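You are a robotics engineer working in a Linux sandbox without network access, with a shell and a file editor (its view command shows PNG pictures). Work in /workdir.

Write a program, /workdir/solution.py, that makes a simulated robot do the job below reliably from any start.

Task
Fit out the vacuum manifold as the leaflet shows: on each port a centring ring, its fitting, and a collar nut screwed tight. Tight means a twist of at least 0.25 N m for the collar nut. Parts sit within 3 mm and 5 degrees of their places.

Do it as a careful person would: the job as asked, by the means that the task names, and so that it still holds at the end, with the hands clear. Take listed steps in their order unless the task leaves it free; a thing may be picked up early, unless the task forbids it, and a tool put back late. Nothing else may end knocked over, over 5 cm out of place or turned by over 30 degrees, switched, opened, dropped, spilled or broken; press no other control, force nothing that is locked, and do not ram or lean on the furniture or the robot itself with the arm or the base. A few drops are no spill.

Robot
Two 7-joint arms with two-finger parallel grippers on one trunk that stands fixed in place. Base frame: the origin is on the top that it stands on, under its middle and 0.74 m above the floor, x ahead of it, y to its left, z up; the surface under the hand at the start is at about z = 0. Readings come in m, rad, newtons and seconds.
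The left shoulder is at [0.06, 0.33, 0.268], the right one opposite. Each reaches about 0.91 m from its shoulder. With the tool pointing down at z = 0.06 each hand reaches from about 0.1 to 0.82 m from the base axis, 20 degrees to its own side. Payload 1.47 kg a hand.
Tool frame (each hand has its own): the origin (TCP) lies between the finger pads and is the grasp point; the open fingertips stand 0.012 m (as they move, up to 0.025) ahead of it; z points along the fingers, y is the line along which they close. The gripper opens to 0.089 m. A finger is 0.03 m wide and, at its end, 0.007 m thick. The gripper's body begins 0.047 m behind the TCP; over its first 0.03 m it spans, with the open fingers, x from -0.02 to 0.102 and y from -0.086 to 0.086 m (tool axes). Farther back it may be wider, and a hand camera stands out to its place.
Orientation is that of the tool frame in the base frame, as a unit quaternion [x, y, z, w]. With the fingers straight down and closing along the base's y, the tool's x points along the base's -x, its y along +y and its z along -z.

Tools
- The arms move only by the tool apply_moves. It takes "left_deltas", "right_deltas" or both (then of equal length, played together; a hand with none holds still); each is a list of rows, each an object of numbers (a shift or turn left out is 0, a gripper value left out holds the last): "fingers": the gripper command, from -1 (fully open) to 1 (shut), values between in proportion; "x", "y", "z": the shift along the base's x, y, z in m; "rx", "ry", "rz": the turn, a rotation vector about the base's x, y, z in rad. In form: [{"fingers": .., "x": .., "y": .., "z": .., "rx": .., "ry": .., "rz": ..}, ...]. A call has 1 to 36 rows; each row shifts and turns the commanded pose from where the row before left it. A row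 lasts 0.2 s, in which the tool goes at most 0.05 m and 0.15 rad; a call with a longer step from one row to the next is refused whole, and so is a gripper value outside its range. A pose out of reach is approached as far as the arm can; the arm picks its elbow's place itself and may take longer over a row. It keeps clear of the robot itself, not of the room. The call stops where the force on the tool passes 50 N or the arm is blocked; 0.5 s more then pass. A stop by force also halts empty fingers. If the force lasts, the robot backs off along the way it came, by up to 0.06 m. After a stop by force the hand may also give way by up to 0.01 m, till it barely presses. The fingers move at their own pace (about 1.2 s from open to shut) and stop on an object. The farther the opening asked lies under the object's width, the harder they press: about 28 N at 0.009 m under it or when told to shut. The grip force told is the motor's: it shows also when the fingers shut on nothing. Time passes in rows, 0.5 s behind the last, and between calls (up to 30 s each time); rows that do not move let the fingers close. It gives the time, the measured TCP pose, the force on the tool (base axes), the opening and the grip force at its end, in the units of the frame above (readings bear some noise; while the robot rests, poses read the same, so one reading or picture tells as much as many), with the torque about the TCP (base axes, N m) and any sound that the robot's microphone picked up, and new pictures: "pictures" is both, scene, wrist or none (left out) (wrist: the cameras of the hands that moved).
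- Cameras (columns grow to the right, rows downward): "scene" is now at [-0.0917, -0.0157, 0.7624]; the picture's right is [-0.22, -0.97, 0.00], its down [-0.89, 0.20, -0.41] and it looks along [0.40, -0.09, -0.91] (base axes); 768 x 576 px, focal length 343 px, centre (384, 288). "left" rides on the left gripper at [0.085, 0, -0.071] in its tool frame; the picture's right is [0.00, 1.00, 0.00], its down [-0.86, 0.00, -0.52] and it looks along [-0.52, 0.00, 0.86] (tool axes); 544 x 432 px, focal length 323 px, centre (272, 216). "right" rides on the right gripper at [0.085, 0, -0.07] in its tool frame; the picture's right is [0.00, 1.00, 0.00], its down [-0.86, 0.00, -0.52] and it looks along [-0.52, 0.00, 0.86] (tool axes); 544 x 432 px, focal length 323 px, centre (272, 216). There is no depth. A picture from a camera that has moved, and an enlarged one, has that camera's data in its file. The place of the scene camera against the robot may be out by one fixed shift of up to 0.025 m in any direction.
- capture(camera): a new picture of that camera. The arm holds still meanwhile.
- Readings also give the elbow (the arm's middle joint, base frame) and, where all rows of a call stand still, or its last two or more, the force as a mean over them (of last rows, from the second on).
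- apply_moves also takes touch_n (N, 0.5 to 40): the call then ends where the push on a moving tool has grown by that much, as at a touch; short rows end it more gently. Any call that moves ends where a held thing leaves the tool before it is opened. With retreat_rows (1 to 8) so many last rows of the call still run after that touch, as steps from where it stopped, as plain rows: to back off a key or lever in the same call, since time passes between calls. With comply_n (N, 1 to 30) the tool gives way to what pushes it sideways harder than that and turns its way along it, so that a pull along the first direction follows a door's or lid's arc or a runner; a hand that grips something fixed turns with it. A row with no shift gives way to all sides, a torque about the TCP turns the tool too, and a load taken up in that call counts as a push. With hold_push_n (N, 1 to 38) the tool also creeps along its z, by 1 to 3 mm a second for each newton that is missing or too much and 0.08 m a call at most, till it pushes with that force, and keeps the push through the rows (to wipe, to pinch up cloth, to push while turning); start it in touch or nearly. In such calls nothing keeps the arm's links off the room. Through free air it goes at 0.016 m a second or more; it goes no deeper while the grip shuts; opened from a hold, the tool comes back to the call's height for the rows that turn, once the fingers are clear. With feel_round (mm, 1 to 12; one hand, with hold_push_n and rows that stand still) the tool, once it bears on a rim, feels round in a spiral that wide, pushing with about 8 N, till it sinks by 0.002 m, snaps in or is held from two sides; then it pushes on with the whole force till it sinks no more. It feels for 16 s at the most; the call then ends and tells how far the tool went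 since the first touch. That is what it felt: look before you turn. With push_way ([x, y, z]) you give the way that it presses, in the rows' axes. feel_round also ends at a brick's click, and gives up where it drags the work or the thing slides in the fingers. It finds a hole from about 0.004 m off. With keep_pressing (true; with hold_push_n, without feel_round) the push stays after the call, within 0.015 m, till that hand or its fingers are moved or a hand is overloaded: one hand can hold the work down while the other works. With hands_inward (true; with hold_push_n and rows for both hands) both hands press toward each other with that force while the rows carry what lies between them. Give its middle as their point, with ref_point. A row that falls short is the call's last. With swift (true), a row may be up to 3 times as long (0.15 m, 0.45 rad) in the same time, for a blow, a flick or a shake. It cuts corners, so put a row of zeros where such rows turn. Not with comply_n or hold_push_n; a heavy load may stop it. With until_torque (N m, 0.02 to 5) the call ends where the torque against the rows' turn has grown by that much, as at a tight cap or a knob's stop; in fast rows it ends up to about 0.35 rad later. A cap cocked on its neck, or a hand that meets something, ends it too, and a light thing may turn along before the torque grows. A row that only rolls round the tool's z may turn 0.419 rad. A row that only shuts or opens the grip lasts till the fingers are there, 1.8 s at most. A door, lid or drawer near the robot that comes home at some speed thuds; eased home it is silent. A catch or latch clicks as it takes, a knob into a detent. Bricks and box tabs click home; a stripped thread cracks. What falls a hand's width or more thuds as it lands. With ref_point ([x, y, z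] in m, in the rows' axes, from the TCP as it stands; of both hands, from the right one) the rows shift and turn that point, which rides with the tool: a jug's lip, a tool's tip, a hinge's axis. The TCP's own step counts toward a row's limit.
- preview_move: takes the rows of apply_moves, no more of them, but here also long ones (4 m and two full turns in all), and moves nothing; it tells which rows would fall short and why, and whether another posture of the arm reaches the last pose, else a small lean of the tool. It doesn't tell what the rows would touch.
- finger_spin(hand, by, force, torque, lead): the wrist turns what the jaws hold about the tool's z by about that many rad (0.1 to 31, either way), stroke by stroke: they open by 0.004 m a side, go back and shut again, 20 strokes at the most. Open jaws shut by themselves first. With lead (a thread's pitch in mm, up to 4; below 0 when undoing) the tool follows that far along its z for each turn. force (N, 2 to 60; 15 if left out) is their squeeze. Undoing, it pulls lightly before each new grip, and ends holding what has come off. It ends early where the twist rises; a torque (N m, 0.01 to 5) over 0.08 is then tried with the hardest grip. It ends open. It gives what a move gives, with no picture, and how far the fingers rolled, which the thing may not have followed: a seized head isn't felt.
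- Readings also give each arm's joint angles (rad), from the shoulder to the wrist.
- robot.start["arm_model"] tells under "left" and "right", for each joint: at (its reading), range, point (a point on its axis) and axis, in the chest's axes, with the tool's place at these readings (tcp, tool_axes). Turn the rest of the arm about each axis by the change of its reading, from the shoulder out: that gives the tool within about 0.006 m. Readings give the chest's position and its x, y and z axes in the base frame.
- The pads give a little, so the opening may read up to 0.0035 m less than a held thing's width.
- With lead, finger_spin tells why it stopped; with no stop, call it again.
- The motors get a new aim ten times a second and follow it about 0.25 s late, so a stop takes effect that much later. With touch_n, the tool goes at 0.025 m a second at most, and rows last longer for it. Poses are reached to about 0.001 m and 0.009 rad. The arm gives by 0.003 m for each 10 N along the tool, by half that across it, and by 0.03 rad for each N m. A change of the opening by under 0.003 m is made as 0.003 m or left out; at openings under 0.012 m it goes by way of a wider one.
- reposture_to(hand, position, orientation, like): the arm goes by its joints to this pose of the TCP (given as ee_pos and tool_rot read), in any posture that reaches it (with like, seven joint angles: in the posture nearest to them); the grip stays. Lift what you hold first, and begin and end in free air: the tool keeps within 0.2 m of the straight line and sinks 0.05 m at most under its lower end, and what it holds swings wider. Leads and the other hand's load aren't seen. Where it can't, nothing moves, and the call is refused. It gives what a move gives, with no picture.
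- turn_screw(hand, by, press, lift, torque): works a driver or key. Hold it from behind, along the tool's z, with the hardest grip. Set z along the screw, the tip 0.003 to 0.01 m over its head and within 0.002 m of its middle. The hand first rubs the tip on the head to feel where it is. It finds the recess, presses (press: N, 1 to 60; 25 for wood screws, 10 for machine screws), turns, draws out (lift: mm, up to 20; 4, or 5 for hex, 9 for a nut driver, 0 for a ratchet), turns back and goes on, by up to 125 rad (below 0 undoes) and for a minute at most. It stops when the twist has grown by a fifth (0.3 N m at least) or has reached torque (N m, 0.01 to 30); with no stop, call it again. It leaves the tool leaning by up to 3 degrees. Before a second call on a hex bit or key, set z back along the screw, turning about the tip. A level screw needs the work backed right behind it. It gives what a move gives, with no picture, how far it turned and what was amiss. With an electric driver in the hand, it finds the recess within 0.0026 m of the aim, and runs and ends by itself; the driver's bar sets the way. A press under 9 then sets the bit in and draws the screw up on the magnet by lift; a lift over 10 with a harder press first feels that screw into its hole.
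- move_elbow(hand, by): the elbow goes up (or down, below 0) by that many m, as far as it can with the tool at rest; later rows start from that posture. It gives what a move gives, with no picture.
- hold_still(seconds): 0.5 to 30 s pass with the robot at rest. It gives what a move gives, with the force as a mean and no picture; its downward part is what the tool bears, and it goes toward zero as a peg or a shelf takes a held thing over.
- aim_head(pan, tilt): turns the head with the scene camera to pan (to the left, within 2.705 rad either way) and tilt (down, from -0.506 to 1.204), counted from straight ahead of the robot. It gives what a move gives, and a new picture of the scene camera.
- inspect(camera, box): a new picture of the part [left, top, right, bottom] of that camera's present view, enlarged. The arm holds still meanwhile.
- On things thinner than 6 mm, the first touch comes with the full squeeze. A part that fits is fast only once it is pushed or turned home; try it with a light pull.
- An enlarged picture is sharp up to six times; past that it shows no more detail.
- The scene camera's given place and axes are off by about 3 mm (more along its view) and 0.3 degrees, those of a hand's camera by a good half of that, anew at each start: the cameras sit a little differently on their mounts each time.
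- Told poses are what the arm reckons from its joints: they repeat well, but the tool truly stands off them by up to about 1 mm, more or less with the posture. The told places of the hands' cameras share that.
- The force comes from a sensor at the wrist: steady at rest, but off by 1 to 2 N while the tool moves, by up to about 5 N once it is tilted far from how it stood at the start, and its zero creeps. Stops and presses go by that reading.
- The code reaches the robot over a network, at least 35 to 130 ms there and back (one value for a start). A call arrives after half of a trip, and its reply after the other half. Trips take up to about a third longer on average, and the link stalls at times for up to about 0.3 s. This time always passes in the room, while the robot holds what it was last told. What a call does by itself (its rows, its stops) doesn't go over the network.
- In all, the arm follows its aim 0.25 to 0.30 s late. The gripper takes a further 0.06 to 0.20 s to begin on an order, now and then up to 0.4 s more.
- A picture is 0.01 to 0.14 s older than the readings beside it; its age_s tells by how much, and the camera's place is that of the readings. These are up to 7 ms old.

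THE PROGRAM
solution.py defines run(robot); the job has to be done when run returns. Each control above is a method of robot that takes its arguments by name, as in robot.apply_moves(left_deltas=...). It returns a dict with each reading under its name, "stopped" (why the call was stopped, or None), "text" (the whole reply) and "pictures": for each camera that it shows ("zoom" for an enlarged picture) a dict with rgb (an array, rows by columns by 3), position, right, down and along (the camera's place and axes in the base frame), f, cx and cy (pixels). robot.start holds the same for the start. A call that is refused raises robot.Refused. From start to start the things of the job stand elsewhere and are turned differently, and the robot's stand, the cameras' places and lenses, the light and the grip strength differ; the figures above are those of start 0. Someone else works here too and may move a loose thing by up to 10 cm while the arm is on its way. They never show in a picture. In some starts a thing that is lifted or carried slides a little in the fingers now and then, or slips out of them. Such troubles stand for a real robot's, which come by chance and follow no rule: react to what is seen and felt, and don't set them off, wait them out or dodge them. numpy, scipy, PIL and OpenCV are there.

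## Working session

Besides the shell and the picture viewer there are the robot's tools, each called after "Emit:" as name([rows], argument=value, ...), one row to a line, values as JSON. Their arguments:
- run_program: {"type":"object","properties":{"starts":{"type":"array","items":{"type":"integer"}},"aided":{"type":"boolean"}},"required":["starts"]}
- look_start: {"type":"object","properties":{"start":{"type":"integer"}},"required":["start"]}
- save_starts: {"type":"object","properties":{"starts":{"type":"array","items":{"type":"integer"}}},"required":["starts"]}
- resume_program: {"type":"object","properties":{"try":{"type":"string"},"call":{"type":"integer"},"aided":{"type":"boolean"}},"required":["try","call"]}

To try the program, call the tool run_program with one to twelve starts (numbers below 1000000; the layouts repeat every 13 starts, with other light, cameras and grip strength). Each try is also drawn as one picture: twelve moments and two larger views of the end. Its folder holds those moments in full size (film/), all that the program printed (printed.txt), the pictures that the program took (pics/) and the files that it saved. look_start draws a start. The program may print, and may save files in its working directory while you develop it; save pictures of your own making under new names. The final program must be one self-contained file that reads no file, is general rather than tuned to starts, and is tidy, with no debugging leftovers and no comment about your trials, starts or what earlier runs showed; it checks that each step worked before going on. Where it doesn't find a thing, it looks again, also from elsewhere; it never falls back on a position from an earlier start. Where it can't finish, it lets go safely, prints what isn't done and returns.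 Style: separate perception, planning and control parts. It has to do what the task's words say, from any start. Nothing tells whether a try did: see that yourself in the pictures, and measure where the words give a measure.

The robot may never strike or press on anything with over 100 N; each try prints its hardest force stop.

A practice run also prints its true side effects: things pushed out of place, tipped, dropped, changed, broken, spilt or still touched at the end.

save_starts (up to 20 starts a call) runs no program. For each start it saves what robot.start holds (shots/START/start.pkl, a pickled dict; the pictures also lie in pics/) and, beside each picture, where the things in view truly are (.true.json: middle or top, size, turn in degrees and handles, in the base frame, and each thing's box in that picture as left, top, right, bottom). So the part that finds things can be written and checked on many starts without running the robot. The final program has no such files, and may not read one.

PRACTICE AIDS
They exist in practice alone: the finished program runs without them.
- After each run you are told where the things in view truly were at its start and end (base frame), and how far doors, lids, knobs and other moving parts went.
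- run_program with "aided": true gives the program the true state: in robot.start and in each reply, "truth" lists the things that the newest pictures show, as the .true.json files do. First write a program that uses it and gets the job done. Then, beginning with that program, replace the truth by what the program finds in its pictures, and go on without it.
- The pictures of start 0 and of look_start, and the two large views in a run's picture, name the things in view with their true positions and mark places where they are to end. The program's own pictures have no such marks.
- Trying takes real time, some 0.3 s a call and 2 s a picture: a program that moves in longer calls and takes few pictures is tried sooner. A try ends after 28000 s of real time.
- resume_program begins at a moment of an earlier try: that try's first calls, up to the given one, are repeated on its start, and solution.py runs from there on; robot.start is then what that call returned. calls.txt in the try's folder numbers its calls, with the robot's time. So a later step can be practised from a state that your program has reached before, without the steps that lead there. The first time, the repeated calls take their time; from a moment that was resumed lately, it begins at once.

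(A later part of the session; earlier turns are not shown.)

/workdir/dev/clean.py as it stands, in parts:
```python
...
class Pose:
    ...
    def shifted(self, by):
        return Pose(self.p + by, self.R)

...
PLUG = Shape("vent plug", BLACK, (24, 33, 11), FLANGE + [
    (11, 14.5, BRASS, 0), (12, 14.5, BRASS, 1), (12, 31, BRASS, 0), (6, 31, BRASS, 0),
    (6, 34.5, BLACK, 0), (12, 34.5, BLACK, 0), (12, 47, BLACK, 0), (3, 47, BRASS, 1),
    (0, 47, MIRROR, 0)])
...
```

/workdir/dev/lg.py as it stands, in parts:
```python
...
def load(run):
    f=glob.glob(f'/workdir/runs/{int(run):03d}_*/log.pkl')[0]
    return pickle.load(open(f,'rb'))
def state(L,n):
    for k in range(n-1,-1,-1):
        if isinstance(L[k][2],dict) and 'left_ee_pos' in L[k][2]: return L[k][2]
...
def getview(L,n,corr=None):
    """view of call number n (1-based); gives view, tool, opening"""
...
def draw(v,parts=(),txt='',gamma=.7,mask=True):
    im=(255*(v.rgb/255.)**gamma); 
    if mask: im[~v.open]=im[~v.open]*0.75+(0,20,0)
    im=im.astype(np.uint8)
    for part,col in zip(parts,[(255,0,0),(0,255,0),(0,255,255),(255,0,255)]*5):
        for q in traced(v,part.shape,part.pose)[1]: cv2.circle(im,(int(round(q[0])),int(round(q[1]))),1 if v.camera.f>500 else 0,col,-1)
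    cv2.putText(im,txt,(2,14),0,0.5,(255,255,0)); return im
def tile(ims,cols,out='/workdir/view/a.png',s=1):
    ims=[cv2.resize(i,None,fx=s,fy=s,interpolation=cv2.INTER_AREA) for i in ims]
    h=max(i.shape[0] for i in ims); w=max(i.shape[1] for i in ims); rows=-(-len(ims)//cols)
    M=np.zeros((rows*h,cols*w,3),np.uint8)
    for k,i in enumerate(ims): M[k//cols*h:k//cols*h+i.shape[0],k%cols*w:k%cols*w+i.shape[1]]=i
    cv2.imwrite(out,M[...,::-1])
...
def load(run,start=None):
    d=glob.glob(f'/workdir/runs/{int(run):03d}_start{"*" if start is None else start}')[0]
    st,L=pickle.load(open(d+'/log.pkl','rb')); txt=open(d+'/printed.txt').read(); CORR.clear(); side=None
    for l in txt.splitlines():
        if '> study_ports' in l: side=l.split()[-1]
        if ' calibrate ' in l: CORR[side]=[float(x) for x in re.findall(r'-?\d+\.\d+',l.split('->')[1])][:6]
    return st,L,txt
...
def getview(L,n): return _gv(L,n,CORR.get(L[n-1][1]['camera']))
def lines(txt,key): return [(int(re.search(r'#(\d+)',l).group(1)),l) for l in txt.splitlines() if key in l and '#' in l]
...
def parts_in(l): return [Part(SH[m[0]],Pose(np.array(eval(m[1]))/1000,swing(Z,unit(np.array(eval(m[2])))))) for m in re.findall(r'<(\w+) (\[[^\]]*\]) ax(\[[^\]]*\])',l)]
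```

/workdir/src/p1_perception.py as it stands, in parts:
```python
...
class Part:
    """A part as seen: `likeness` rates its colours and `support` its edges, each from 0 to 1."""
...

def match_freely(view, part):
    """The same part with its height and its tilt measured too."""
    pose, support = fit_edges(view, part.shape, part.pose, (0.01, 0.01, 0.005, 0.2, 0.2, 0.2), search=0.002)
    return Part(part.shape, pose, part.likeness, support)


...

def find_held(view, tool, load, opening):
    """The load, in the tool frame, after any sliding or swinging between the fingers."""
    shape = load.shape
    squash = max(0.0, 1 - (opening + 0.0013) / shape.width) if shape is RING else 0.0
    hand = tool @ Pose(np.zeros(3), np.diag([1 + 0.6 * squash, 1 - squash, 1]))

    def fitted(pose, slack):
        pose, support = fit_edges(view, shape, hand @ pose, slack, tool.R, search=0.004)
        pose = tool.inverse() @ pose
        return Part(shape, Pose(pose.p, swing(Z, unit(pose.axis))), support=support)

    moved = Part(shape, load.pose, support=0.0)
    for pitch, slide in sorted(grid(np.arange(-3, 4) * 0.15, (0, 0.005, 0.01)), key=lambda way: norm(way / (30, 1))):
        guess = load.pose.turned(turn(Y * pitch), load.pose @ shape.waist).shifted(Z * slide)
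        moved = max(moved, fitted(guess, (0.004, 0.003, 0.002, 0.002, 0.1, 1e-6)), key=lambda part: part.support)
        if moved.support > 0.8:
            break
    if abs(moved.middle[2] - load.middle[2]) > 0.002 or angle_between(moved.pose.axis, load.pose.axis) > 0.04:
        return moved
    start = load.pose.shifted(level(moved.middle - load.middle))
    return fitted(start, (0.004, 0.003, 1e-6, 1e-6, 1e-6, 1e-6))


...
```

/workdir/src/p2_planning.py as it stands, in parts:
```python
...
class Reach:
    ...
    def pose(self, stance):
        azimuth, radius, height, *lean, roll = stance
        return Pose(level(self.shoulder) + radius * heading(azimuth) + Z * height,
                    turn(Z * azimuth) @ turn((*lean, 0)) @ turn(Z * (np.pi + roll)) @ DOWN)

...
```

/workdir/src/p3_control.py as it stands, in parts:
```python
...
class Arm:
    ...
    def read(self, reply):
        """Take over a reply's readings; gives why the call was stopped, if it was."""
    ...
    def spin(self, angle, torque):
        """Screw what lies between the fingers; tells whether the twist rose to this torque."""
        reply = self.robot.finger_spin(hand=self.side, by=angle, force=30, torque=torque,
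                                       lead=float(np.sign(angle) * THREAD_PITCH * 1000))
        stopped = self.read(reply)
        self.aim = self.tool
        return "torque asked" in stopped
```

```bash
cd /workdir && grep -v "look  -> . $" runs/010_start2/printed.txt | grep -v "confirm\|approach 0.089\|PREVIEW" | sed -n '/#179/,/#293/p' | cut -c1-230; grep PREVIEW runs/010_start2/printed.txt | sed 's/.*(row [0-9]*://' | cut -c1-70 | sort | uniq -c; cat > /tmp/a.py <<'EOF'
exec(open('/workdir/dev/lg.py').read())
ims=[]
st,L,txt=load(10,2)
for n,e in enumerate(L):
    if e[0]=='finger_spin': print(n+1,repr(e[2]['text'][-200:]))
s=state(L,179); print({k:v for k,v in s.items() if 'joint' in k or 'elbow' in k or 'ee_pos' in k})
v,tool,op=getview(L,124); a,b=parts_in(dict(lines(txt,'find_held'))[124]); ims.append(draw(v,[Part(PLUG,tool@a.pose.shifted(Y*.0005))]))
v,tool,op=getview(L,136); a,b=parts_in(dict(lines(txt,'match_freely'))[136]); ims.append(draw(v,[a])); ims.append(draw(v))
for n in (147,163,168,262,289,313,300,324):
    v,tool,op=getview(L,n); ims.append(draw(v,txt=str(n)))
n=lines(txt,'match_freely <nut')[0][0];  ims.append(draw(getview(L,n)[0],txt=str(n)))
tile(ims,4,s=.8)
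EOF
python3 /tmp/a.py
```

```text
[229 #179] > put_on 0
collar nut for VENT: there is no clear way for the hand
[229 #201] > back_off 
[232 #203]    look  -> . -nut
[232 #203] > set_down left
[235 #205]    approach 0.0640 -> <goal left [129.7, -149.5, 29.8] st[-1.43, 0.48, 0.03, -0.0, 0.0, 0.38] c-0.88> 
[239 #207] > lose <nut [130.1, -150.1, 0.0] ax[0.0, 0.003, 1.0] l1.00 s1.00>
[242 #211]    look  -> . +<nut [129.9, -150.5, 0.0] ax[0.0, 0.0, 1.0] l0.91 s0.85>
[242 #211] > pick_up [<nut [397.1, -405.5, 0.0] ax[0.0, 0.0, 1.0] l0.95 s0.86>,<nut [333.2, -285.5, 0.0] ax[0.0, 0.0, 1.0] l0.65 s0.86>,<nut [129.9, -150.5, 0.0] ax[0.0, 0.0, 1.0] l0.91 s0.85>] [left,right]
[244 #213]    approach 0.0640 -> <goal left [129.9, -150.5, 29.6] st[-1.43, 0.49, 0.03, 0.0, 0.0, 0.38] c0.02> 
[250 #218]    grip left <nut [129.5, -150.7, -0.0] ax[0.0, 0.0, 1.0] l0.91 s0.85> -> True tcp[129.8, -150.3, 29.1] F[0.2, -0.3, -0.3] op0.0499 sq27.6 held<nut [129.9, -150.5, -0.0] ax[0.001, 0.0, 1.0] l1.00 s1.00>
[252 #219] > put_on 0
collar nut for VENT: there is no clear way for the hand
[252 #241] > back_off 
[256 #243]    look  -> . -nut
[256 #243] > set_down left
[258 #245]    approach 0.0640 -> <goal left [129.9, -149.8, 29.1] st[-1.43, 0.49, 0.03, 0.0, -0.0, 0.38] c-0.90> 
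[263 #247] > lose <nut [130.1, -150.1, -0.0] ax[0.002, 0.002, 1.0] l1.00 s1.00>
[265 #251]    look  -> . +<nut [130.0, -150.5, 0.0] ax[0.0, 0.0, 1.0] l0.91 s0.85>
[265 #251] > pick_up [<nut [397.1, -405.5, 0.0] ax[0.0, 0.0, 1.0] l0.95 s0.86>,<nut [333.2, -285.5, 0.0] ax[0.0, 0.0, 1.0] l0.65 s0.86>,<nut [130.0, -150.5, 0.0] ax[0.0, 0.0, 1.0] l0.91 s0.85>] [left,right]
[267 #253]    approach 0.0640 -> <goal left [130.0, -150.5, 29.6] st[-1.43, 0.49, 0.03, 0.0, 0.0, 0.38] c0.02> 
[274 #258]    grip left <nut [129.9, -150.5, 0.0] ax[0.0, 0.0, 1.0] l0.91 s0.85> -> True tcp[129.8, -150.4, 29.9] F[-0.3, 0.3, 0.6] op0.0499 sq27.7 held<nut [129.8, -150.5, 0.0] ax[0.002, 0.001, 1.0] l1.00 s1.00>
[276 #259] > put_on 0
[278 #261]    approach 0.0640 -> <goal left [259.3, -67.5, 96.9] st[-1.11, 0.44, 0.1, -0.0, 0.0, 0.41] c0.00> 
[278 #262]    find_held <pose [259.0, -67.5, 208.8]> <nut [0.2, 0.0, 29.9] ax[-0.003, 0.0, -1.0] l1.00 s1.00> 0.0499 -> <nut [-0.1, 0.5, 29.9] ax[-0.003, 0.0, -1.0] l1.00 s0.83> 
[278 #262]    line_up 0 <plug [259.4, -67.6, 82.0] ax[0.0, 0.0, 1.0] l1.00 s1.00> -> <plug [260.4, -67.9, 82.0] ax[0.0, 0.0, 1.0] l0.58 s0.72> 
[287 #267]    lower_onto <plug [260.4, -67.9, 82.0] ax[0.0, 0.0, 1.0] l0.58 s0.72> -> True tcp[259.9, -67.8, 104.6] F[0.1, -0.8, -2.7] op0.0492 sq25.4 held<nut [259.2, -68.1, 74.7] ax[0.006, 0.001, 1.0] l1.00 s1.00>
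[287 #267] > tighten 
[371 #273]    STOP finger_spin the twist at the wrist rose to the torque asked for
[371 #273]      fingers rolled: 18.326
[371 #273]      strokes: 8
[371 #273]    spin left 25.0000 0.4500 -> True tcp[260.4, -68.1, 99.1] F[0.0, -0.2, -0.1] op0.074 sq0.1
[373 #275]    match_freely <nut [259.4, -67.8, 67.0] ax[0.0, 0.0, 1.0] l0.79 s0.89> -> <nut [259.5, -67.7, 67.1] ax[-0.007, -0.001, 1.0] l0.79 s0.65> 
[373 #275] > fit nut 1 2
[373 #275] > pick_up [<nut [397.1, -405.5, 0.0] ax[0.0, 0.0, 1.0] l0.95 s0.86>,<nut [333.2, -285.5, 0.0] ax[0.0, 0.0, 1.0] l0.65 s0.86>] [left,right]
[386 #280]    approach 0.0640 -> <goal right [397.1, -405.5, 29.6] st[-0.22, 0.35, 0.03, 0.0, 0.0, -1.52] c0.23> 
[386 #281]    look  -> . -nut
[392 #285]    grip right <nut [396.9, -404.0, 0.0] ax[0.0, 0.0, 1.0] l0.95 s0.86> -> True tcp[397.1, -404.5, 29.4] F[-0.2, -0.4, 0.1] op0.0499 sq26.9 held<nut [397.2, -404.1, -0.0] ax[0.0, -0.0, 1.0] l1.00 s1.00>
[394 #286] > put_on 1
[397 #288]    approach 0.0640 -> <goal right [259.9, -157.9, 96.4] st[0.71, 0.26, 0.1, 0.0, -0.0, -1.58] c0.00> 
[397 #289]    find_held <pose [259.5, -158.1, 213.9]> <nut [-0.4, 0.0, 29.4] ax[-0.003, 0.0, -1.0] l1.00 s1.00> 0.0499 -> <nut [-0.4, -0.2, 29.4] ax[-0.003, -0.0, -1.0] l1.00 s0.89> 
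[397 #289]    line_up 1 <sensor [259.6, -157.6, 82.0] ax[0.0, 0.0, 1.0] l1.00 s1.00> -> <sensor [260.3, -158.4, 82.0] ax[0.0, 0.0, 1.0] l0.54 s0.86> 
[405 #293]    lower_onto <sensor [260.3, -158.4, 82.0] ax[0.0, 0.0, 1.0] l0.54 s0.86> -> True tcp[260.7, -159.4, 104.6] F[-0.4, -0.4, -1.3] op0.0499 sq27.2 held<nut [260.5, -158.9, 75.2] ax[0.003, 0.002, 1.0] l1.00 s1.00>
     22  the arm would meet the other arm; short by 0.004 m and 0.0 rad; anoth
      1  the arm would meet the other arm; short by 0.013 m and 0.0 rad; anoth
     22  the arm would meet the other arm; short by 0.014 m and 0.0 rad; anoth
      1  the arm would meet the other arm; short by 0.03 m and 0.175 rad; anot
      1  the arm would meet the other arm; short by 0.064 m and 0.105 rad; ano
273 ', 0.2679]\nchest axes: [[1.0, 0.0, 0.0], [0.0, 1.0, 0.0], [0.0, 0.0, 1.0]]\nhead pan, tilt: [-0.311, 1.086]\nfingers rolled: 18.326\nstrokes: 8\nstopped: the twist at the wrist rose to the torque asked for'
297 'w: [-0.1109, -0.2719, 0.5049]\nchest position: [0.0001, 0.0001, 0.2679]\nchest axes: [[1.0, 0.0, 0.0], [0.0, 1.0, 0.0], [0.0, 0.0, 1.0]]\nhead pan, tilt: [-0.311, 1.086]\nfingers rolled: 17.628\nstrokes: 7'
298 '1, 0.2679]\nchest axes: [[1.0, 0.0, 0.0], [0.0, 1.0, 0.0], [0.0, 0.0, 1.0]]\nhead pan, tilt: [-0.311, 1.086]\nfingers rolled: 1.449\nstrokes: 3\nstopped: the twist at the wrist rose to the torque asked for'
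322 ', 0.2679]\nchest axes: [[1.0, 0.0, 0.0], [0.0, 1.0, 0.0], [0.0, 0.0, 1.0]]\nhead pan, tilt: [-0.311, 1.086]\nfingers rolled: 18.675\nstrokes: 8\nstopped: the twist at the wrist rose to the torque asked for'
{'left_ee_pos': [0.1452, -0.1536, 0.0901], 'left_joint angles': [0.997, 0.286, 0.412, 2.135, -0.169, 0.752, 0.469], 'left_elbow': [0.1121, 0.21, 0.5348], 'right_ee_pos': [0.2468, -0.5645, 0.3598], 'right_joint angles': [-0.195, -0.7, -0.457, 2.189, -0.29, 1.595, 1.831], 'right_elbow': [-0.094, -0.323, 0.5231], "left joints allow a turn about the tool's z of": [4.014, -2.793]}
```

View /workdir/view/a.png

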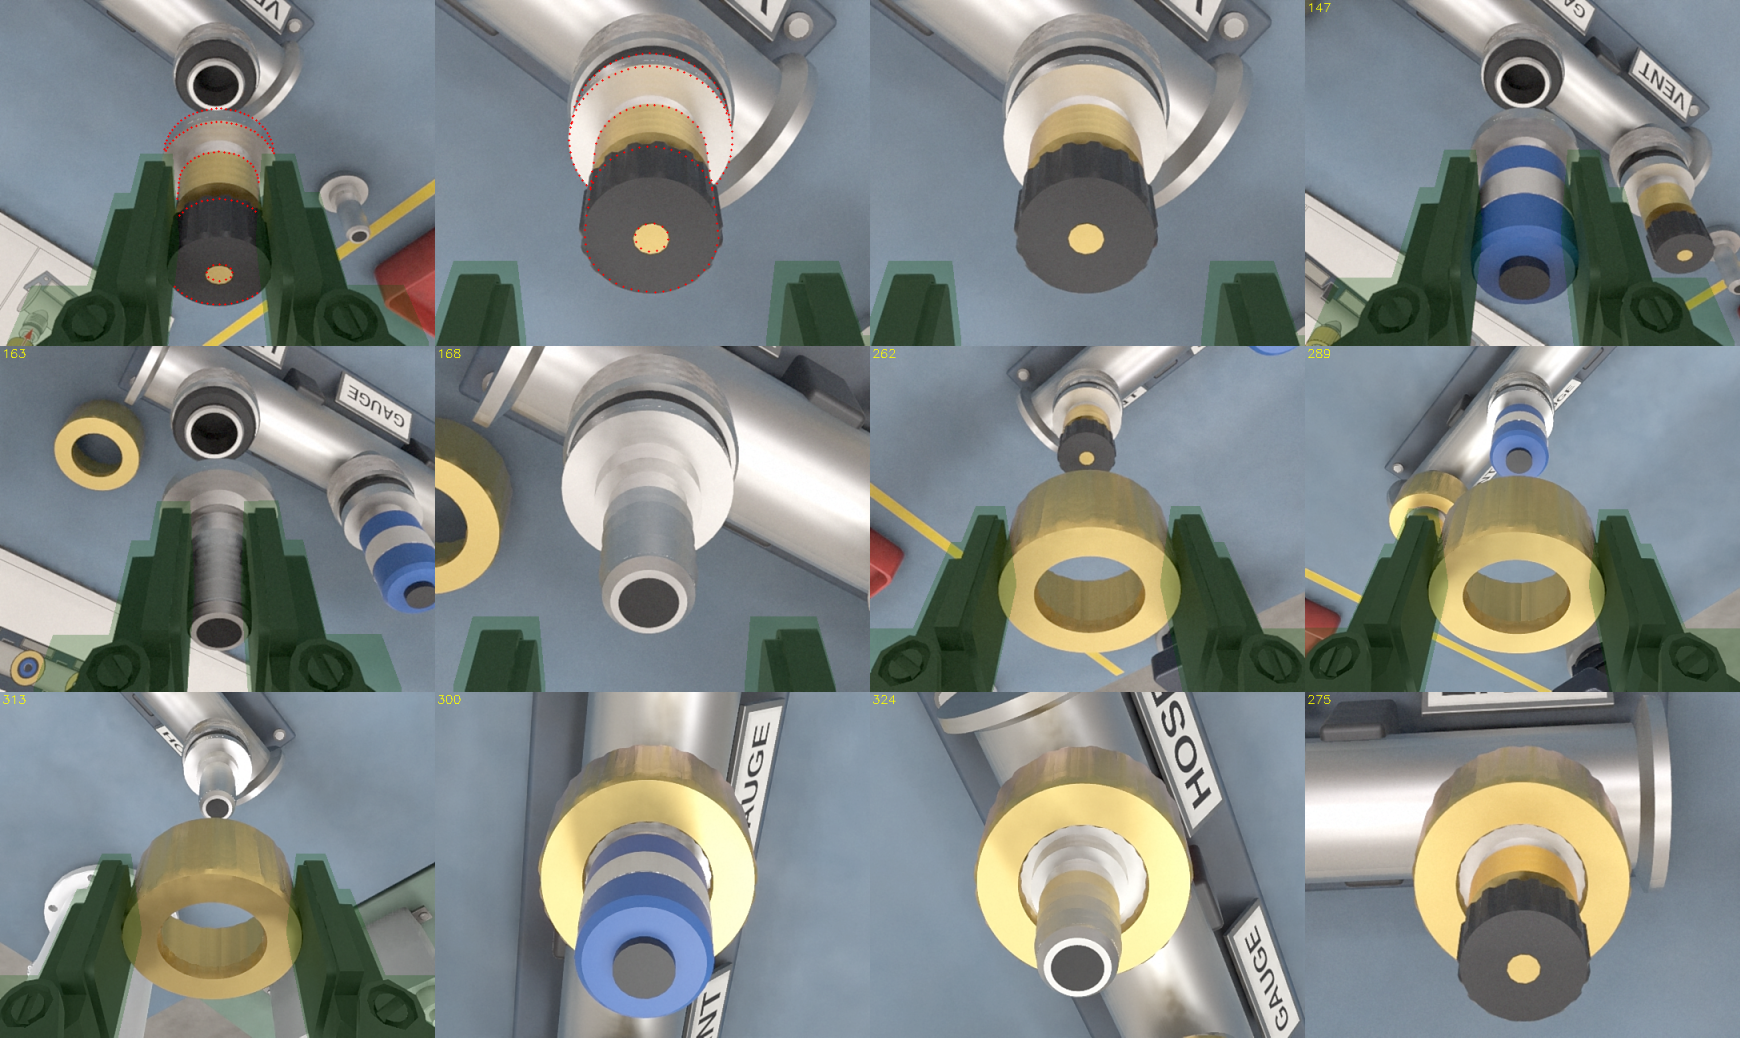

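```bash
cd /workdir && cat build.sh && cat src/p0_geometry.py && cat src/p1_perception.py | head -330
```

```text
#!/bin/bash
# build.sh [final]  : final file, or with the development wrapper (+ extra files)
cd /workdir
python3 - "$@" <<'PY'
import sys,glob
s="\n\n".join(open(f).read() for f in sorted(glob.glob('src/p*.py')))
open('dev/clean.py','w').write(s)
if sys.argv[1:]!=['final']: s+=open('dev/wrap.py').read()+"".join(open(f).read() for f in sys.argv[1:])
compile(s,'solution.py','exec'); open('solution.py','w').write(s); print(len(s.splitlines()),'lines')
PY
"""Fit out the vacuum manifold: a centring ring, a fitting and a tight collar nut on each port.

The file has five parts: geometry, perception, planning, control and the job itself.
Lengths are in metres and angles in radians, but part outlines are in millimetres.
"""
import copy
import itertools
from contextlib import suppress
from dataclasses import dataclass, field, replace
from functools import cached_property, lru_cache

import cv2
import numpy as np
from scipy import ndimage
from scipy.optimize import least_squares
from scipy.spatial.transform import Rotation

# ======================================================================================
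# Geometry: poses, the parts and the gripper
# ======================================================================================

X, Y, Z = np.eye(3)


def turn(vector):
    return Rotation.from_rotvec(vector).as_matrix()


def rotation_vector(matrix):
    return Rotation.from_matrix(matrix).as_rotvec()


def norm(vectors):
    return np.linalg.norm(vectors, axis=-1)


def unit(vectors):
    return vectors / np.maximum(norm(vectors), 1e-12)[..., None]


def wrap(angle):
    return (angle + np.pi) % (2 * np.pi) - np.pi


def heading(angle):
    return np.stack([np.cos(angle), np.sin(angle), np.zeros_like(angle)], -1)


def bearing(vector):
    return np.arctan2(vector[1], vector[0])


def level(vector):
    return vector * (1, 1, 0)


def angle_between(a, b):
    return np.arctan2(norm(np.cross(a, b)), a @ b)


def swing(a, b):
    """The shortest rotation that takes direction a to direction b."""
    axis = np.cross(a, b)
    return turn((unit(axis) if norm(axis) > 1e-9 else X) * angle_between(a, b))


def grid(*axes):
    return np.stack(np.meshgrid(*axes, indexing="ij"), -1).reshape(-1, len(axes))


def ramp(values, zero, one):
    return np.clip((values - zero) / (one - zero), 0, 1)


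@dataclass(eq=False)
class Pose:
    p: np.ndarray
    R: np.ndarray = field(default_factory=lambda: np.eye(3))

    def __matmul__(self, other):
        if isinstance(other, Pose):
            return Pose(self.R @ other.p + self.p, self.R @ other.R)
        return other @ self.R.T + self.p

    def inverse(self):
        back = np.linalg.inv(self.R)
        return Pose(-back @ self.p, back)

    def shifted(self, by):
        return Pose(self.p + by, self.R)

    def turned(self, matrix, about):
        return Pose(about + matrix @ (self.p - about), matrix @ self.R)

    @property
    def axis(self):
        return self.R[:, 2]


BENCH, BLACK, BRASS, BLUE, PALE, MIRROR = range(6)


class Shape:
    """A solid of revolution about z with its foot at z = 0.

    Each outline row holds a radius, a height, the finish of the face that runs on to the
    next row, and whether this corner shows as a line even where it is no silhouette.
    `cue` is the finish to search for. `grip` holds the gripped diameter, the height of the
    grip on the axis and how far the fingertips reach past that point.
    """

    def __init__(self, name, cue, grip, outline):
        self.name, self.cue = name, cue
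        self.width, self.waist, self.overlap = grip[0] / 1000, Z * grip[1] / 1000, grip[2] / 1000
        rows = np.array(outline, float)
        self.corners = rows[:, :2] / 1000
        self.sides = np.roll(self.corners, -1, 0) - self.corners
        self.finish, self.creased = rows[:, 2].astype(int), rows[:, 3] > 0
        self.radius, self.height = self.corners.max(0)
        self.middle = Z * self.height / 2
        self.extent = np.hypot(self.radius, self.height / 2)
        spokes = heading(np.linspace(0, 2 * np.pi, 16, endpoint=False))
        outer = cv2.convexHull(self.corners.astype(np.float32))[:, 0]
        self.hull = np.concatenate([spokes * r + Z * z for r, z in outer if r > 0])

    def cast(self, eye, rays):
        """For each ray the multiple of it at which it meets the solid, and the face it meets."""
        (r, z), (dr, dz) = self.corners.T, self.sides.T
        dx, dy, up = rays.T[:, :, None]
        flat = dz == 0
        with np.errstate(all="ignore"):
            slope = dr / dz
            base = r + slope * (eye[2] - z)
            a = dx * dx + dy * dy - (slope * up) ** 2
            b = eye[0] * dx + eye[1] * dy - base * slope * up
            c = eye[0] ** 2 + eye[1] ** 2 - base ** 2
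            t = np.where(flat, (z - eye[2]) / up, (-b - np.sign(dz) * np.sqrt(b * b - a * c)) / a)
            along = np.where(flat, (np.hypot(eye[0] + t * dx, eye[1] + t * dy) - r) / dr,
                             (eye[2] + t * up - z) / dz)
            t = np.where((along >= 0) & (along <= 1) & (t > 0), t, np.inf)
        return t.min(1), t.argmin(1)

    def lines(self, eye, spacing=0.0015):
        """Points on the creases and silhouettes that show from `eye`, and their tangents."""
        normals = unit(self.sides[:, ::-1] * (1, -1))
        points, tangents = [], []
        for k, (r, z) in enumerate(self.corners):
            spokes = heading(np.linspace(0, 2 * np.pi, int(2 * np.pi * r / spacing), endpoint=False))
            sight = np.c_[spokes @ eye - r, np.full(len(spokes), eye[2] - z)]
            shows = self.creased[k] | ((sight @ normals[k] > 0) != (sight @ normals[k - 1] > 0))
            points.append(spokes[shows] * r + Z * z)
            tangents.append(np.cross(Z, spokes[shows]))
            dr, dz = self.sides[k]
            grazing = (r + (eye[2] - z) * dr / dz) / (norm(eye[:2]) + 1e-9) if dz > 0.0025 else 1
            for side in (-1, 1) if abs(grazing) < 1 else ():
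                spoke = heading(bearing(eye) + side * np.arccos(grazing))
                foot, edge = spoke * r + Z * z, spoke * dr + Z * dz
                count = int(norm(np.cross(edge, unit(eye - foot))) / spacing)
                points.append(foot + np.outer((np.arange(count) + 0.5) / max(count, 1), edge))
                tangents.append(np.tile(unit(edge), (count, 1)))
        points, tangents = np.concatenate(points), np.concatenate(tangents)
        reach, _ = self.cast(eye, points - eye)
        seen = (1 - reach) * norm(points - eye) < 0.0005
        return points[seen], tangents[seen]


FLANGE = [(0, 5, MIRROR, 0), (13.8, 5, MIRROR, 0), (13.8, 0, MIRROR, 1), (18, 0, MIRROR, 1),
          (18, 8, PALE, 1), (11, 8, MIRROR, 0)]
RING = Shape("centring ring", BLACK, (36, 7, 3.5), [
    (9.9, 0, PALE, 1), (11.65, 0, MIRROR, 1), (12.6, 1, MIRROR, 0), (12.6, 4, BLACK, 0),
    (16.5, 4, BLACK, 0), (18, 5.5, BLACK, 0), (18, 8.5, BLACK, 0), (16.5, 10, BLACK, 0),
    (12.6, 10, MIRROR, 0), (12.6, 13, MIRROR, 0), (11.65, 14, PALE, 1), (9.9, 14, MIRROR, 1)])
PLUG = Shape("vent plug", BLACK, (24, 33, 11), FLANGE + [
    (11, 14.5, BRASS, 0), (12, 14.5, BRASS, 1), (12, 31, BRASS, 0), (6, 31, BRASS, 0),
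    (6, 34.5, BLACK, 0), (12, 34.5, BLACK, 0), (12, 47, BLACK, 0), (3, 47, BRASS, 1),
    (0, 47, MIRROR, 0)])
SENSOR = Shape("vacuum sensor", BLUE, (27, 33, 11), FLANGE + [
    (11, 14.5, BLUE, 0), (12.4, 14.5, BLUE, 0), (13.4, 15.5, BLUE, 0), (13.4, 26.5, PALE, 1),
    (13.4, 37, BLUE, 1), (13.4, 48.5, BLUE, 0), (11.9, 50, BLUE, 0), (6, 50, BLACK, 1),
    (6, 52.5, BLACK, 0), (0, 52.5, MIRROR, 0)])
NOZZLE = Shape("hose nozzle", PALE, (16, 31, 11), FLANGE + [
    (11, 14.5, PALE, 0), (8, 14.5, MIRROR, 0), (8.2, 46.5, MIRROR, 0), (6.5, 48.5, PALE, 1),
    (5.1, 48.5, BLACK, 1), (0, 48.5, MIRROR, 0)])
NUT = Shape("collar nut", BRASS, (50, 13, 6), [
    (22, 0, BRASS, 1), (24.3, 0, BRASS, 1), (25, 0.8, BRASS, 0), (25, 25.2, BRASS, 0),
    (24.3, 26, BRASS, 1), (15, 26, MIRROR, 1), (15, 23, BRASS, 0), (22, 23, MIRROR, 0)])
PORT = Shape("port", BLACK, (40, 8, 0), [
    (0, 0, MIRROR, 0), (20, 0, MIRROR, 0), (20, 15, MIRROR, 0), (19, 16, PALE, 1),
    (13.8, 16, BLACK, 1), (13.8, 1, BLACK, 0), (0, 1, MIRROR, 0)])

FITTINGS = {"VENT": PLUG, "GAUGE": SENSOR, "HOSE": NOZZLE}
LOOSE_SHAPES = (RING, PLUG, SENSOR, NOZZLE, NUT)
PORT_SPACING = 0.090
PORT_TOP = 0.076
# The height of each part's foot over the bench when it is home.
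SEAT = {PORT: PORT_TOP - PORT.height, RING: 0.072, PLUG: 0.082, SENSOR: 0.082, NOZZLE: 0.082,
        NUT: 0.067}
THREAD_PITCH = 0.002
THREAD_LENGTH = 0.006

FULL_OPENING = 0.089
FINGER_HALF_WIDTH = 0.015


def fingertip(opening):
    """How far the fingertips stand ahead of the TCP; they swing forward as they shut."""
    return np.interp(opening, (0.022, 0.036, 0.049, 0.067, 0.089),
                     (0.025, 0.0241, 0.0228, 0.0194, 0.012))


def finger_boxes(opening):
    """Low and high corners, in the tool frame, of the boxes round the fingers and their links."""
    tip, inner, half = fingertip(opening), opening / 2, FINGER_HALF_WIDTH + 0.0005
    one_side = np.array([[(-half, inner, tip - 0.040), (half, inner + 0.007, tip)],
                         [(-0.009, inner, tip - 0.040), (0.009, inner + 0.013, tip - 0.008)],
                         [(-0.014, inner, tip - 0.056), (0.014, inner + 0.022, tip - 0.040)],
                         [(-0.014, inner, -0.085), (0.014, 0.053 + 0.75 * inner, tip - 0.056)]])
    return np.concatenate([one_side, one_side * (1, -1, 1)])


BODY_BOXES = np.array([[(-0.026, -0.052, -0.080), (0.026, 0.052, -0.047)],
                       [(-0.034, -0.052, -0.150), (0.034, 0.052, -0.080)],
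                       [(-0.040, -0.045, -0.220), (0.040, 0.045, -0.150)],
                       [(-0.058, -0.022, -0.125), (-0.030, 0.022, -0.078)],
                       [(0.030, -0.006, -0.125), (0.075, 0.006, -0.085)],
                       [(0.070, -0.014, -0.100), (0.108, 0.014, -0.062)]])




@dataclass(eq=False)
class Block:
    """A box with rounded upright edges; without length and width it is a cylinder."""
    pose: Pose
    height: float
    radius: float = 0.0
    half_sides: tuple = (0.0, 0.0)

    def distance(self, points):
        local = (points - self.pose.p) @ self.pose.R
        aside = norm(np.maximum(abs(local[..., :2]) - self.half_sides, 0)) - self.radius
        return np.maximum(aside, abs(local[..., 2] - self.height / 2) - self.height / 2)

    @property
    def hull(self):
        spokes = heading((np.arange(16) + 0.5) * np.pi / 8)
        foot = spokes * self.radius + np.sign(spokes) * (*self.half_sides, 0)
        return self.pose @ np.concatenate([foot, foot + Z * self.height])


# The camera post with its foot and bracket, and the bases of the arms.
ROBOT_STAND = [Block(Pose(np.array([0.0, 0.0, 0.0])), 0.09, radius=0.05),
               Block(Pose(np.array([-0.01, 0.0, 0.09])), 0.017, half_sides=(0.09, 0.026)),
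               Block(Pose(np.array([-0.008, 0.0, 0.1])), 0.7, half_sides=(0.023, 0.015)),
               Block(Pose(np.array([0.06, 0.33, 0.0])), 0.33, radius=0.063),
               Block(Pose(np.array([0.06, -0.33, 0.0])), 0.33, radius=0.063)]
# ======================================================================================
# Perception: finding and measuring the round parts in the hand cameras' pictures
# ======================================================================================

def log_colours(rgb):
    """Lightness, warmth and greenness; exposure and colour cast only add constants to them."""
    r, g, b = np.moveaxis(np.log(rgb + 4), -1, 0)
    return np.stack([(r + g + b) / 3, r - b, g - (r + b) / 2], -1)


def bench_colour(rgb):
    """The log colour of the blue-grey bench, or None if too little of it shows."""
    small = cv2.resize(rgb.astype(np.float32), None, fx=0.25, fy=0.25, interpolation=cv2.INTER_AREA)
    colours = log_colours(small).reshape(-1, 3)
    light, warm, green = colours.T
    bluish = colours[(warm > -0.65) & (warm < -0.04) & (abs(green - 0.03) < 0.08) & (light > 3.6)]
    if len(bluish) < 0.12 * len(colours):
        return None
    warmth = np.percentile(bluish[:, 1], 12)
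    for _ in range(4):
        alike = bluish[np.argsort(abs(bluish[:, 1] - warmth))[:len(colours) // 10]]
        warmth = np.median(alike[:, 1])
    return np.median(bluish[abs(bluish[:, 1] - warmth) < 0.1], 0)


@dataclass(eq=False)
class Camera:
    """A pinhole camera; the columns of its pose are right, down and along."""
    pose: Pose
    f: float
    centre: np.ndarray
    size: tuple

    def depth(self, points):
        return (points - self.pose.p) @ self.pose.axis

    def project(self, points):
        local = (points - self.pose.p) @ self.pose.R
        return self.centre + self.f * local[..., :2] / np.maximum(local[..., 2:], 1e-3)

    def rays(self, pixels):
        flat = (pixels - self.centre) / self.f
        return flat @ self.pose.R[:, :2].T + self.pose.axis

    def at_height(self, pixels, z):
        rays = self.rays(pixels)
        return self.pose.p + rays * (z - self.pose.p[2]) / np.minimum(rays[..., 2:], -1e-3)

    def cover(self, solids, margin=0):
        """The mask of the pixels that convex solids, each given by its points, take up."""
        mask = np.zeros(self.size, np.uint8)
        for points in solids:
            if self.depth(points).min() > 0.005:
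                outline = cv2.convexHull(np.round(self.project(points)).astype(np.int32))
                cv2.fillConvexPoly(mask, outline, 1)
        return cv2.dilate(mask, np.ones((2 * margin + 1,) * 2, np.uint8)) > 0

    def past_fingers(self, tool, opening):
        """The mask of the pixels that the fingers leave free."""
        boxes = [tool @ grid(*box.T) for box in finger_boxes(opening)]
        return ~self.cover(boxes, int(0.008 * self.f))


def look_up(image, pixels):
    """The image's values at these pixels, zero outside of it."""
    column, row = np.moveaxis(np.round(pixels).astype(int), -1, 0)
    inside = (row >= 0) & (row < image.shape[0]) & (column >= 0) & (column < image.shape[1])
    return image[row * inside, column * inside] * inside


class View:
    """One picture, with the finishes and the edges that show in it."""

    def __init__(self, rgb, camera, bench, open_pixels):
        self.rgb, self.camera, self.bench = rgb.astype(np.float32), camera, bench
        self.open = open_pixels

    def without(self, solids):
        """The same picture with the pixels of these solids left out."""
        view = copy.copy(self)
        view.open = self.open & ~self.camera.cover(solids, int(0.006 * self.camera.f))
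        return view

    def shows(self, points):
        return look_up(self.open, self.camera.project(points))

    @cached_property
    def colours(self):
        return np.moveaxis(log_colours(cv2.GaussianBlur(self.rgb, (0, 0), 0.8)) - self.bench, -1, 0)

    @cached_property
    def finishes(self):
        """For each finish, how well each pixel agrees with it, from 0 to 1."""
        light, warm, green = self.colours
        brass = ramp(warm + green, 0.55, 0.8) * ramp(green, 0.0, 0.08)
        blue = ramp(warm, -0.2, -0.42)
        plain = (1 - brass) * (1 - blue) * ramp(abs(green), 0.25, 0.15)
        black = ramp(light - np.clip(warm, 0, 0.3), -0.55, -0.85) * plain
        pale = ramp(light + 2 * np.clip(warm, -0.1, 0.3), 0.3, 0.6) * plain
        bench = ramp(abs(warm), 0.24, 0.12) * ramp(abs(green), 0.14, 0.07)
        return {BENCH: bench, BLACK: black, BRASS: brass, BLUE: blue, PALE: pale}

    @cached_property
    def slopes(self):
        fine = log_colours(cv2.GaussianBlur(self.rgb, (0, 0), 0.7) + 40)
        coarse = log_colours(cv2.GaussianBlur(self.rgb, (0, 0), 1.1) + 40)
        channels = np.dstack([fine[..., 0], 0.6 * coarse[..., 1]])
        return np.dstack([cv2.Sobel(channels, cv2.CV_32F, *way, scale=1 / 8) for way in ((1, 0), (0, 1))])

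    def contrast(self, pixels, normals):
        """The edge strength at pixels[i, j] across normals[i]."""
        slopes = cv2.remap(self.slopes, pixels.astype(np.float32), None, cv2.INTER_CUBIC)
        return norm(slopes[..., :2] * normals[:, None, :1] + slopes[..., 2:] * normals[:, None, 1:])

    def nearest_edges(self, pixels, normals, reach):
        """How far along each normal the likeliest edge lies; NaN where there is none in reach."""
        offsets = np.arange(-np.ceil(reach) - 1, np.ceil(reach) + 1.1, 0.5)
        profile = self.contrast(pixels[:, None] + offsets[:, None] * normals[:, None], normals)
        before, here, after = profile[:, :-2], profile[:, 1:-1], profile[:, 2:]
        peaks = (here > before) & (here >= after) & (here > 0.018)
        merit = peaks * np.sqrt(here) * np.exp(-(offsets[1:-1] / reach) ** 2)
        best = np.arange(len(pixels)), merit.argmax(1)
        bend = np.minimum(before[best] - 2 * here[best] + after[best], -1e-9)
        found = offsets[1:-1][best[1]] + 0.25 * (before[best] - after[best]) / bend
        return np.where(peaks[best], found, np.nan)

    def bare_bench(self, known):
        """The mask of the pixels that show the bench, its tape, or only the known solids on it."""
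        light, warm, green = self.colours
        mat = (abs(warm - 0.2) < 0.2) & (green > 0.12) & (green < 0.35) & (light > -0.8)
        top = ((self.finishes[BENCH] > 0.5) & (light > -1.0) & (light < 0.45)) | mat
        top = ndimage.median_filter(top.astype(np.uint8), 5) > 0
        labels, _ = ndimage.label(ndimage.binary_opening(top, iterations=2))
        top = (np.bincount(labels.ravel())[labels] > 1500) & (labels > 0)
        tape = ndimage.binary_dilation(self.finishes[BRASS] > 0.3) & ndimage.binary_dilation(top, iterations=12)
        bare = (top | tape | self.camera.cover(known, 5)).astype(np.uint8)
        return (cv2.morphologyEx(bare, cv2.MORPH_CLOSE, np.ones((7, 7), np.uint8)) > 0) & self.open


@dataclass(eq=False)
class Part:
    """A part as seen: `likeness` rates its colours and `support` its edges, each from 0 to 1."""
    shape: Shape
    pose: Pose
    likeness: float = 1.0
    support: float = 1.0

    @property
    def middle(self):
        return self.pose @ self.shape.middle

    @property
    def hull(self):
        return self.pose @ self.shape.hull

    @property
    def block(self):
        return Block(self.pose, self.shape.height, self.shape.radius)

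    @property
    def tilt(self):
        return angle_between(self.pose.axis, Z)

    @property
    def merit(self):
        return self.likeness + self.support


class Template:
    """The finishes that a shape in some pose would show to a camera, as points in space."""

    def __init__(self, camera, shape, pose, on_bench, cells=28):
        middle, back = pose @ shape.middle, pose.inverse()
        across = swing(Z, middle - camera.pose.p)[:, :2]
        steps = np.linspace(-1.25, 1.25, cells) * shape.extent
        rays = middle + grid(steps, steps) @ across.T - camera.pose.p
        reach, face = shape.cast(back @ camera.pose.p, rays @ back.R.T)
        hit = np.isfinite(reach)
        finish = np.where(hit, shape.finish[face], MIRROR)
        if on_bench:
            gap = ndimage.distance_transform_edt(~hit.reshape(cells, cells)).ravel()
            finish[(gap > 1) & (gap < 3.5)] = BENCH
        points = camera.pose.p + rays * np.where(hit, reach, 1)[:, None]
        self.groups = {f: points[finish == f] for f in range(MIRROR) if np.sum(finish == f) > 2}
        self.anchor = self.groups.get(shape.cue, points[hit]).mean(0)

    def likeness(self, view, shifts):
        """How well the picture agrees with the template at each of these shifts."""
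        total = weights = 0
        for finish, points in self.groups.items():
            pixels = view.camera.project(points + shifts[:, None])
            seen = look_up(view.open, pixels)
            agreement = np.where(seen, look_up(view.finishes[finish], pixels), 0.45).mean(1)
            weight = min(len(points), 60) ** 0.5
            total, weights = total + weight * np.log(agreement + 0.05), weights + weight
        return np.exp(total / weights) - 0.05


def traced(view, shape, pose):
    """The shape's lines as the view should show them: points, their pixels and pixel normals."""
    points, tangents = shape.lines(pose.inverse() @ view.camera.pose.p)
    pixels = view.camera.project(pose @ points)
    along = unit(view.camera.project(pose @ (points + 1e-4 * tangents)) - pixels)
    seen = look_up(view.open, pixels)
    return (pose @ points)[seen], pixels[seen], along[seen, ::-1] * (1, -1), seen.mean()


def fit_edges(view, shape, pose, slack, axes=np.eye(3), search=0.003):
    """Move the pose until the shape's lines lie on the picture's edges.

    `slack` tells how far the pose may be off along and about the columns of `axes`, and the
    lines are first sought within `search` along the two loosest of them.
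    Gives the pose and the share of the lines that found an edge.
    """
    camera, slack = view.camera, np.array(slack)
    points, pixels, normals, share = traced(view, shape, pose)
    if share < 0.35:
        return pose, 0.0
    scale = camera.f / camera.depth(pose @ shape.middle)
    steps = np.linspace(-search, search, 2 * int(np.clip(search * scale, 3, 14)) + 1)
    shifts = np.zeros((len(steps) ** 2, 3))
    shifts[:, np.argsort(-slack[:3], kind="stable")[:2]] = grid(steps, steps)
    every = len(points) // 120 + 1
    strength = view.contrast(camera.project(points[::every, None] + shifts @ axes.T), normals[::every])
    merit = np.sqrt(strength).mean(0) * (1 - 0.04 * norm(shifts / slack[:3]) ** 2)
    change = np.r_[shifts[merit.argmax()], 0, 0, 0]
    pose = pose.shifted(axes @ change[:3])
    for reach in np.maximum(np.array([1.5, 1.2, 0.9, 0.7, 0.5, 0.5]) * 1e-3 * scale, 1.2):
        points, pixels, normals, share = traced(view, shape, pose)
        if share < 0.35:
            return pose, 0.0
        misses = np.nan_to_num(view.nearest_edges(pixels, normals, reach), nan=1e3)
        middle = pose @ shape.middle
        motions = [*axes.T, *(np.cross(axis, points - middle) for axis in axes.T)]
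        slopes = np.stack([np.sum((camera.project(points + 1e-5 * motion) - pixels) * normals, 1)
                           for motion in motions], 1) / 1e-5
        weights = 0.3 / (1 + (misses / (0.7 * reach)) ** 2) ** 2
        step = np.linalg.solve((slopes.T * weights) @ slopes + np.diag(slack ** -2),
                               (slopes.T * weights) @ misses - change / slack ** 2)
        change += step
        pose = pose.turned(turn(axes @ step[3:]), middle).shifted(axes @ step[:3])
    return pose, float(np.mean(abs(misses - slopes @ step) < max(0.7, 0.0004 * scale)))


def resting(shape, axis):
    """The shape with its axis this way and its middle over the origin, touching the bench."""
    pose = Pose(np.zeros(3), swing(Z, axis))
    return pose.shifted(-level(pose @ shape.middle) - Z * (pose @ shape.hull)[:, 2].min())


def blobs(view, finish, height, limit=14):
    """Pixels at the middles of part-sized patches of a finish."""
    camera, cell = view.camera, 0.003
    span = 1.5 * (camera.pose.p[2] - height)
    steps = np.arange(-span, span, cell)
    pixels = camera.project(level(camera.pose.p) + grid(steps, steps, [height])).reshape(len(steps), -1, 2)
    plan = look_up(view.finishes[finish] * view.open, pixels).astype(np.float32)
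    size = 0.016 if finish == BRASS else 0.011
    response = cv2.GaussianBlur(plan, (0, 0), size / cell) - 0.8 * cv2.GaussianBlur(plan, (0, 0), 2.2 * size / cell)
    peaks = (response == ndimage.maximum_filter(response, 7)) & (response > 0.13)
    return pixels[peaks][np.argsort(-response[peaks])[:limit]]


def match_colours(view, shape, pose, on_bench, blob=None):
    """Slide the pose level, from the blob's pixel if one is given, to where the colours fit best."""
    camera, shift = view.camera, np.zeros(3)
    if blob is not None:
        middle = pose @ shape.middle
        pose = pose.shifted(camera.at_height(blob, middle[2]) - middle)
    template = Template(camera, shape, pose, on_bench)
    if blob is not None:
        shift = camera.at_height(blob, template.anchor[2]) - template.anchor
    for step in (0.003, 0.001):
        shifts = shift + grid(*[step * np.arange(-3, 4)] * 2, [0])
        likeness = template.likeness(view, shifts) - norm(shifts - shift)
        shift = shifts[likeness.argmax()]
        if likeness.max() < 0.35:
            break
    return Part(shape, pose.shifted(shift), float(likeness.max()), 0.0)


def match_upright(view, shape, pose, blob=None):
    """The best upright part near this pose or blob, with its foot at the pose's height."""
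    foot = pose.p[2]
    part = match_colours(view, shape, pose, foot < 0.001, blob)
    if part.likeness < 0.45:
        return part
    pose, support = fit_edges(view, shape, part.pose, (0.01, 0.01, 0.001, 0.005, 0.005, 1e-6))
    middle = view.camera.at_height(view.camera.project(pose @ shape.middle), foot + shape.height / 2)
    return Part(shape, Pose(middle - shape.middle), part.likeness, support)


def match_freely(view, part):
    """The same part with its height and its tilt measured too."""
    pose, support = fit_edges(view, part.shape, part.pose, (0.01, 0.01, 0.005, 0.2, 0.2, 0.2), search=0.002)
    return Part(part.shape, pose, part.likeness, support)


PLAUSIBLE, CERTAIN = 1.0, 1.25  # merits of a part in a whole picture and in an enlarged one


def find_standing(view, shape, foot=0.0):
    """All that looks like an upright part of this shape with its foot at this height."""
    matches = [match_upright(view, shape, Pose(Z * foot), blob)
               for blob in blobs(view, shape.cue, foot + shape.height / 2)]
    return distinct(part for part in matches if part.merit > PLAUSIBLE)


def distinct(parts):
    """The best of each bunch of parts that claim the same room."""
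    kept = []
    for part in sorted(parts, key=lambda part: -part.merit):
        if all(norm(part.middle - other.middle) > 0.03 for other in kept):
            kept.append(part)
    return kept


def find_held(view, tool, load, opening):
    """The load, in the tool frame, after any sliding or swinging between the fingers."""
    shape = load.shape
    squash = max(0.0, 1 - (opening + 0.0013) / shape.width) if shape is RING else 0.0
    hand = tool @ Pose(np.zeros(3), np.diag([1 + 0.6 * squash, 1 - squash, 1]))

    def fitted(pose, slack):
        pose, support = fit_edges(view, shape, hand @ pose, slack, tool.R, search=0.004)
        pose = tool.inverse() @ pose
        return Part(shape, Pose(pose.p, swing(Z, unit(pose.axis))), support=support)

    moved = Part(shape, load.pose, support=0.0)
    for pitch, slide in sorted(grid(np.arange(-3, 4) * 0.15, (0, 0.005, 0.01)), key=lambda way: norm(way / (30, 1))):
```

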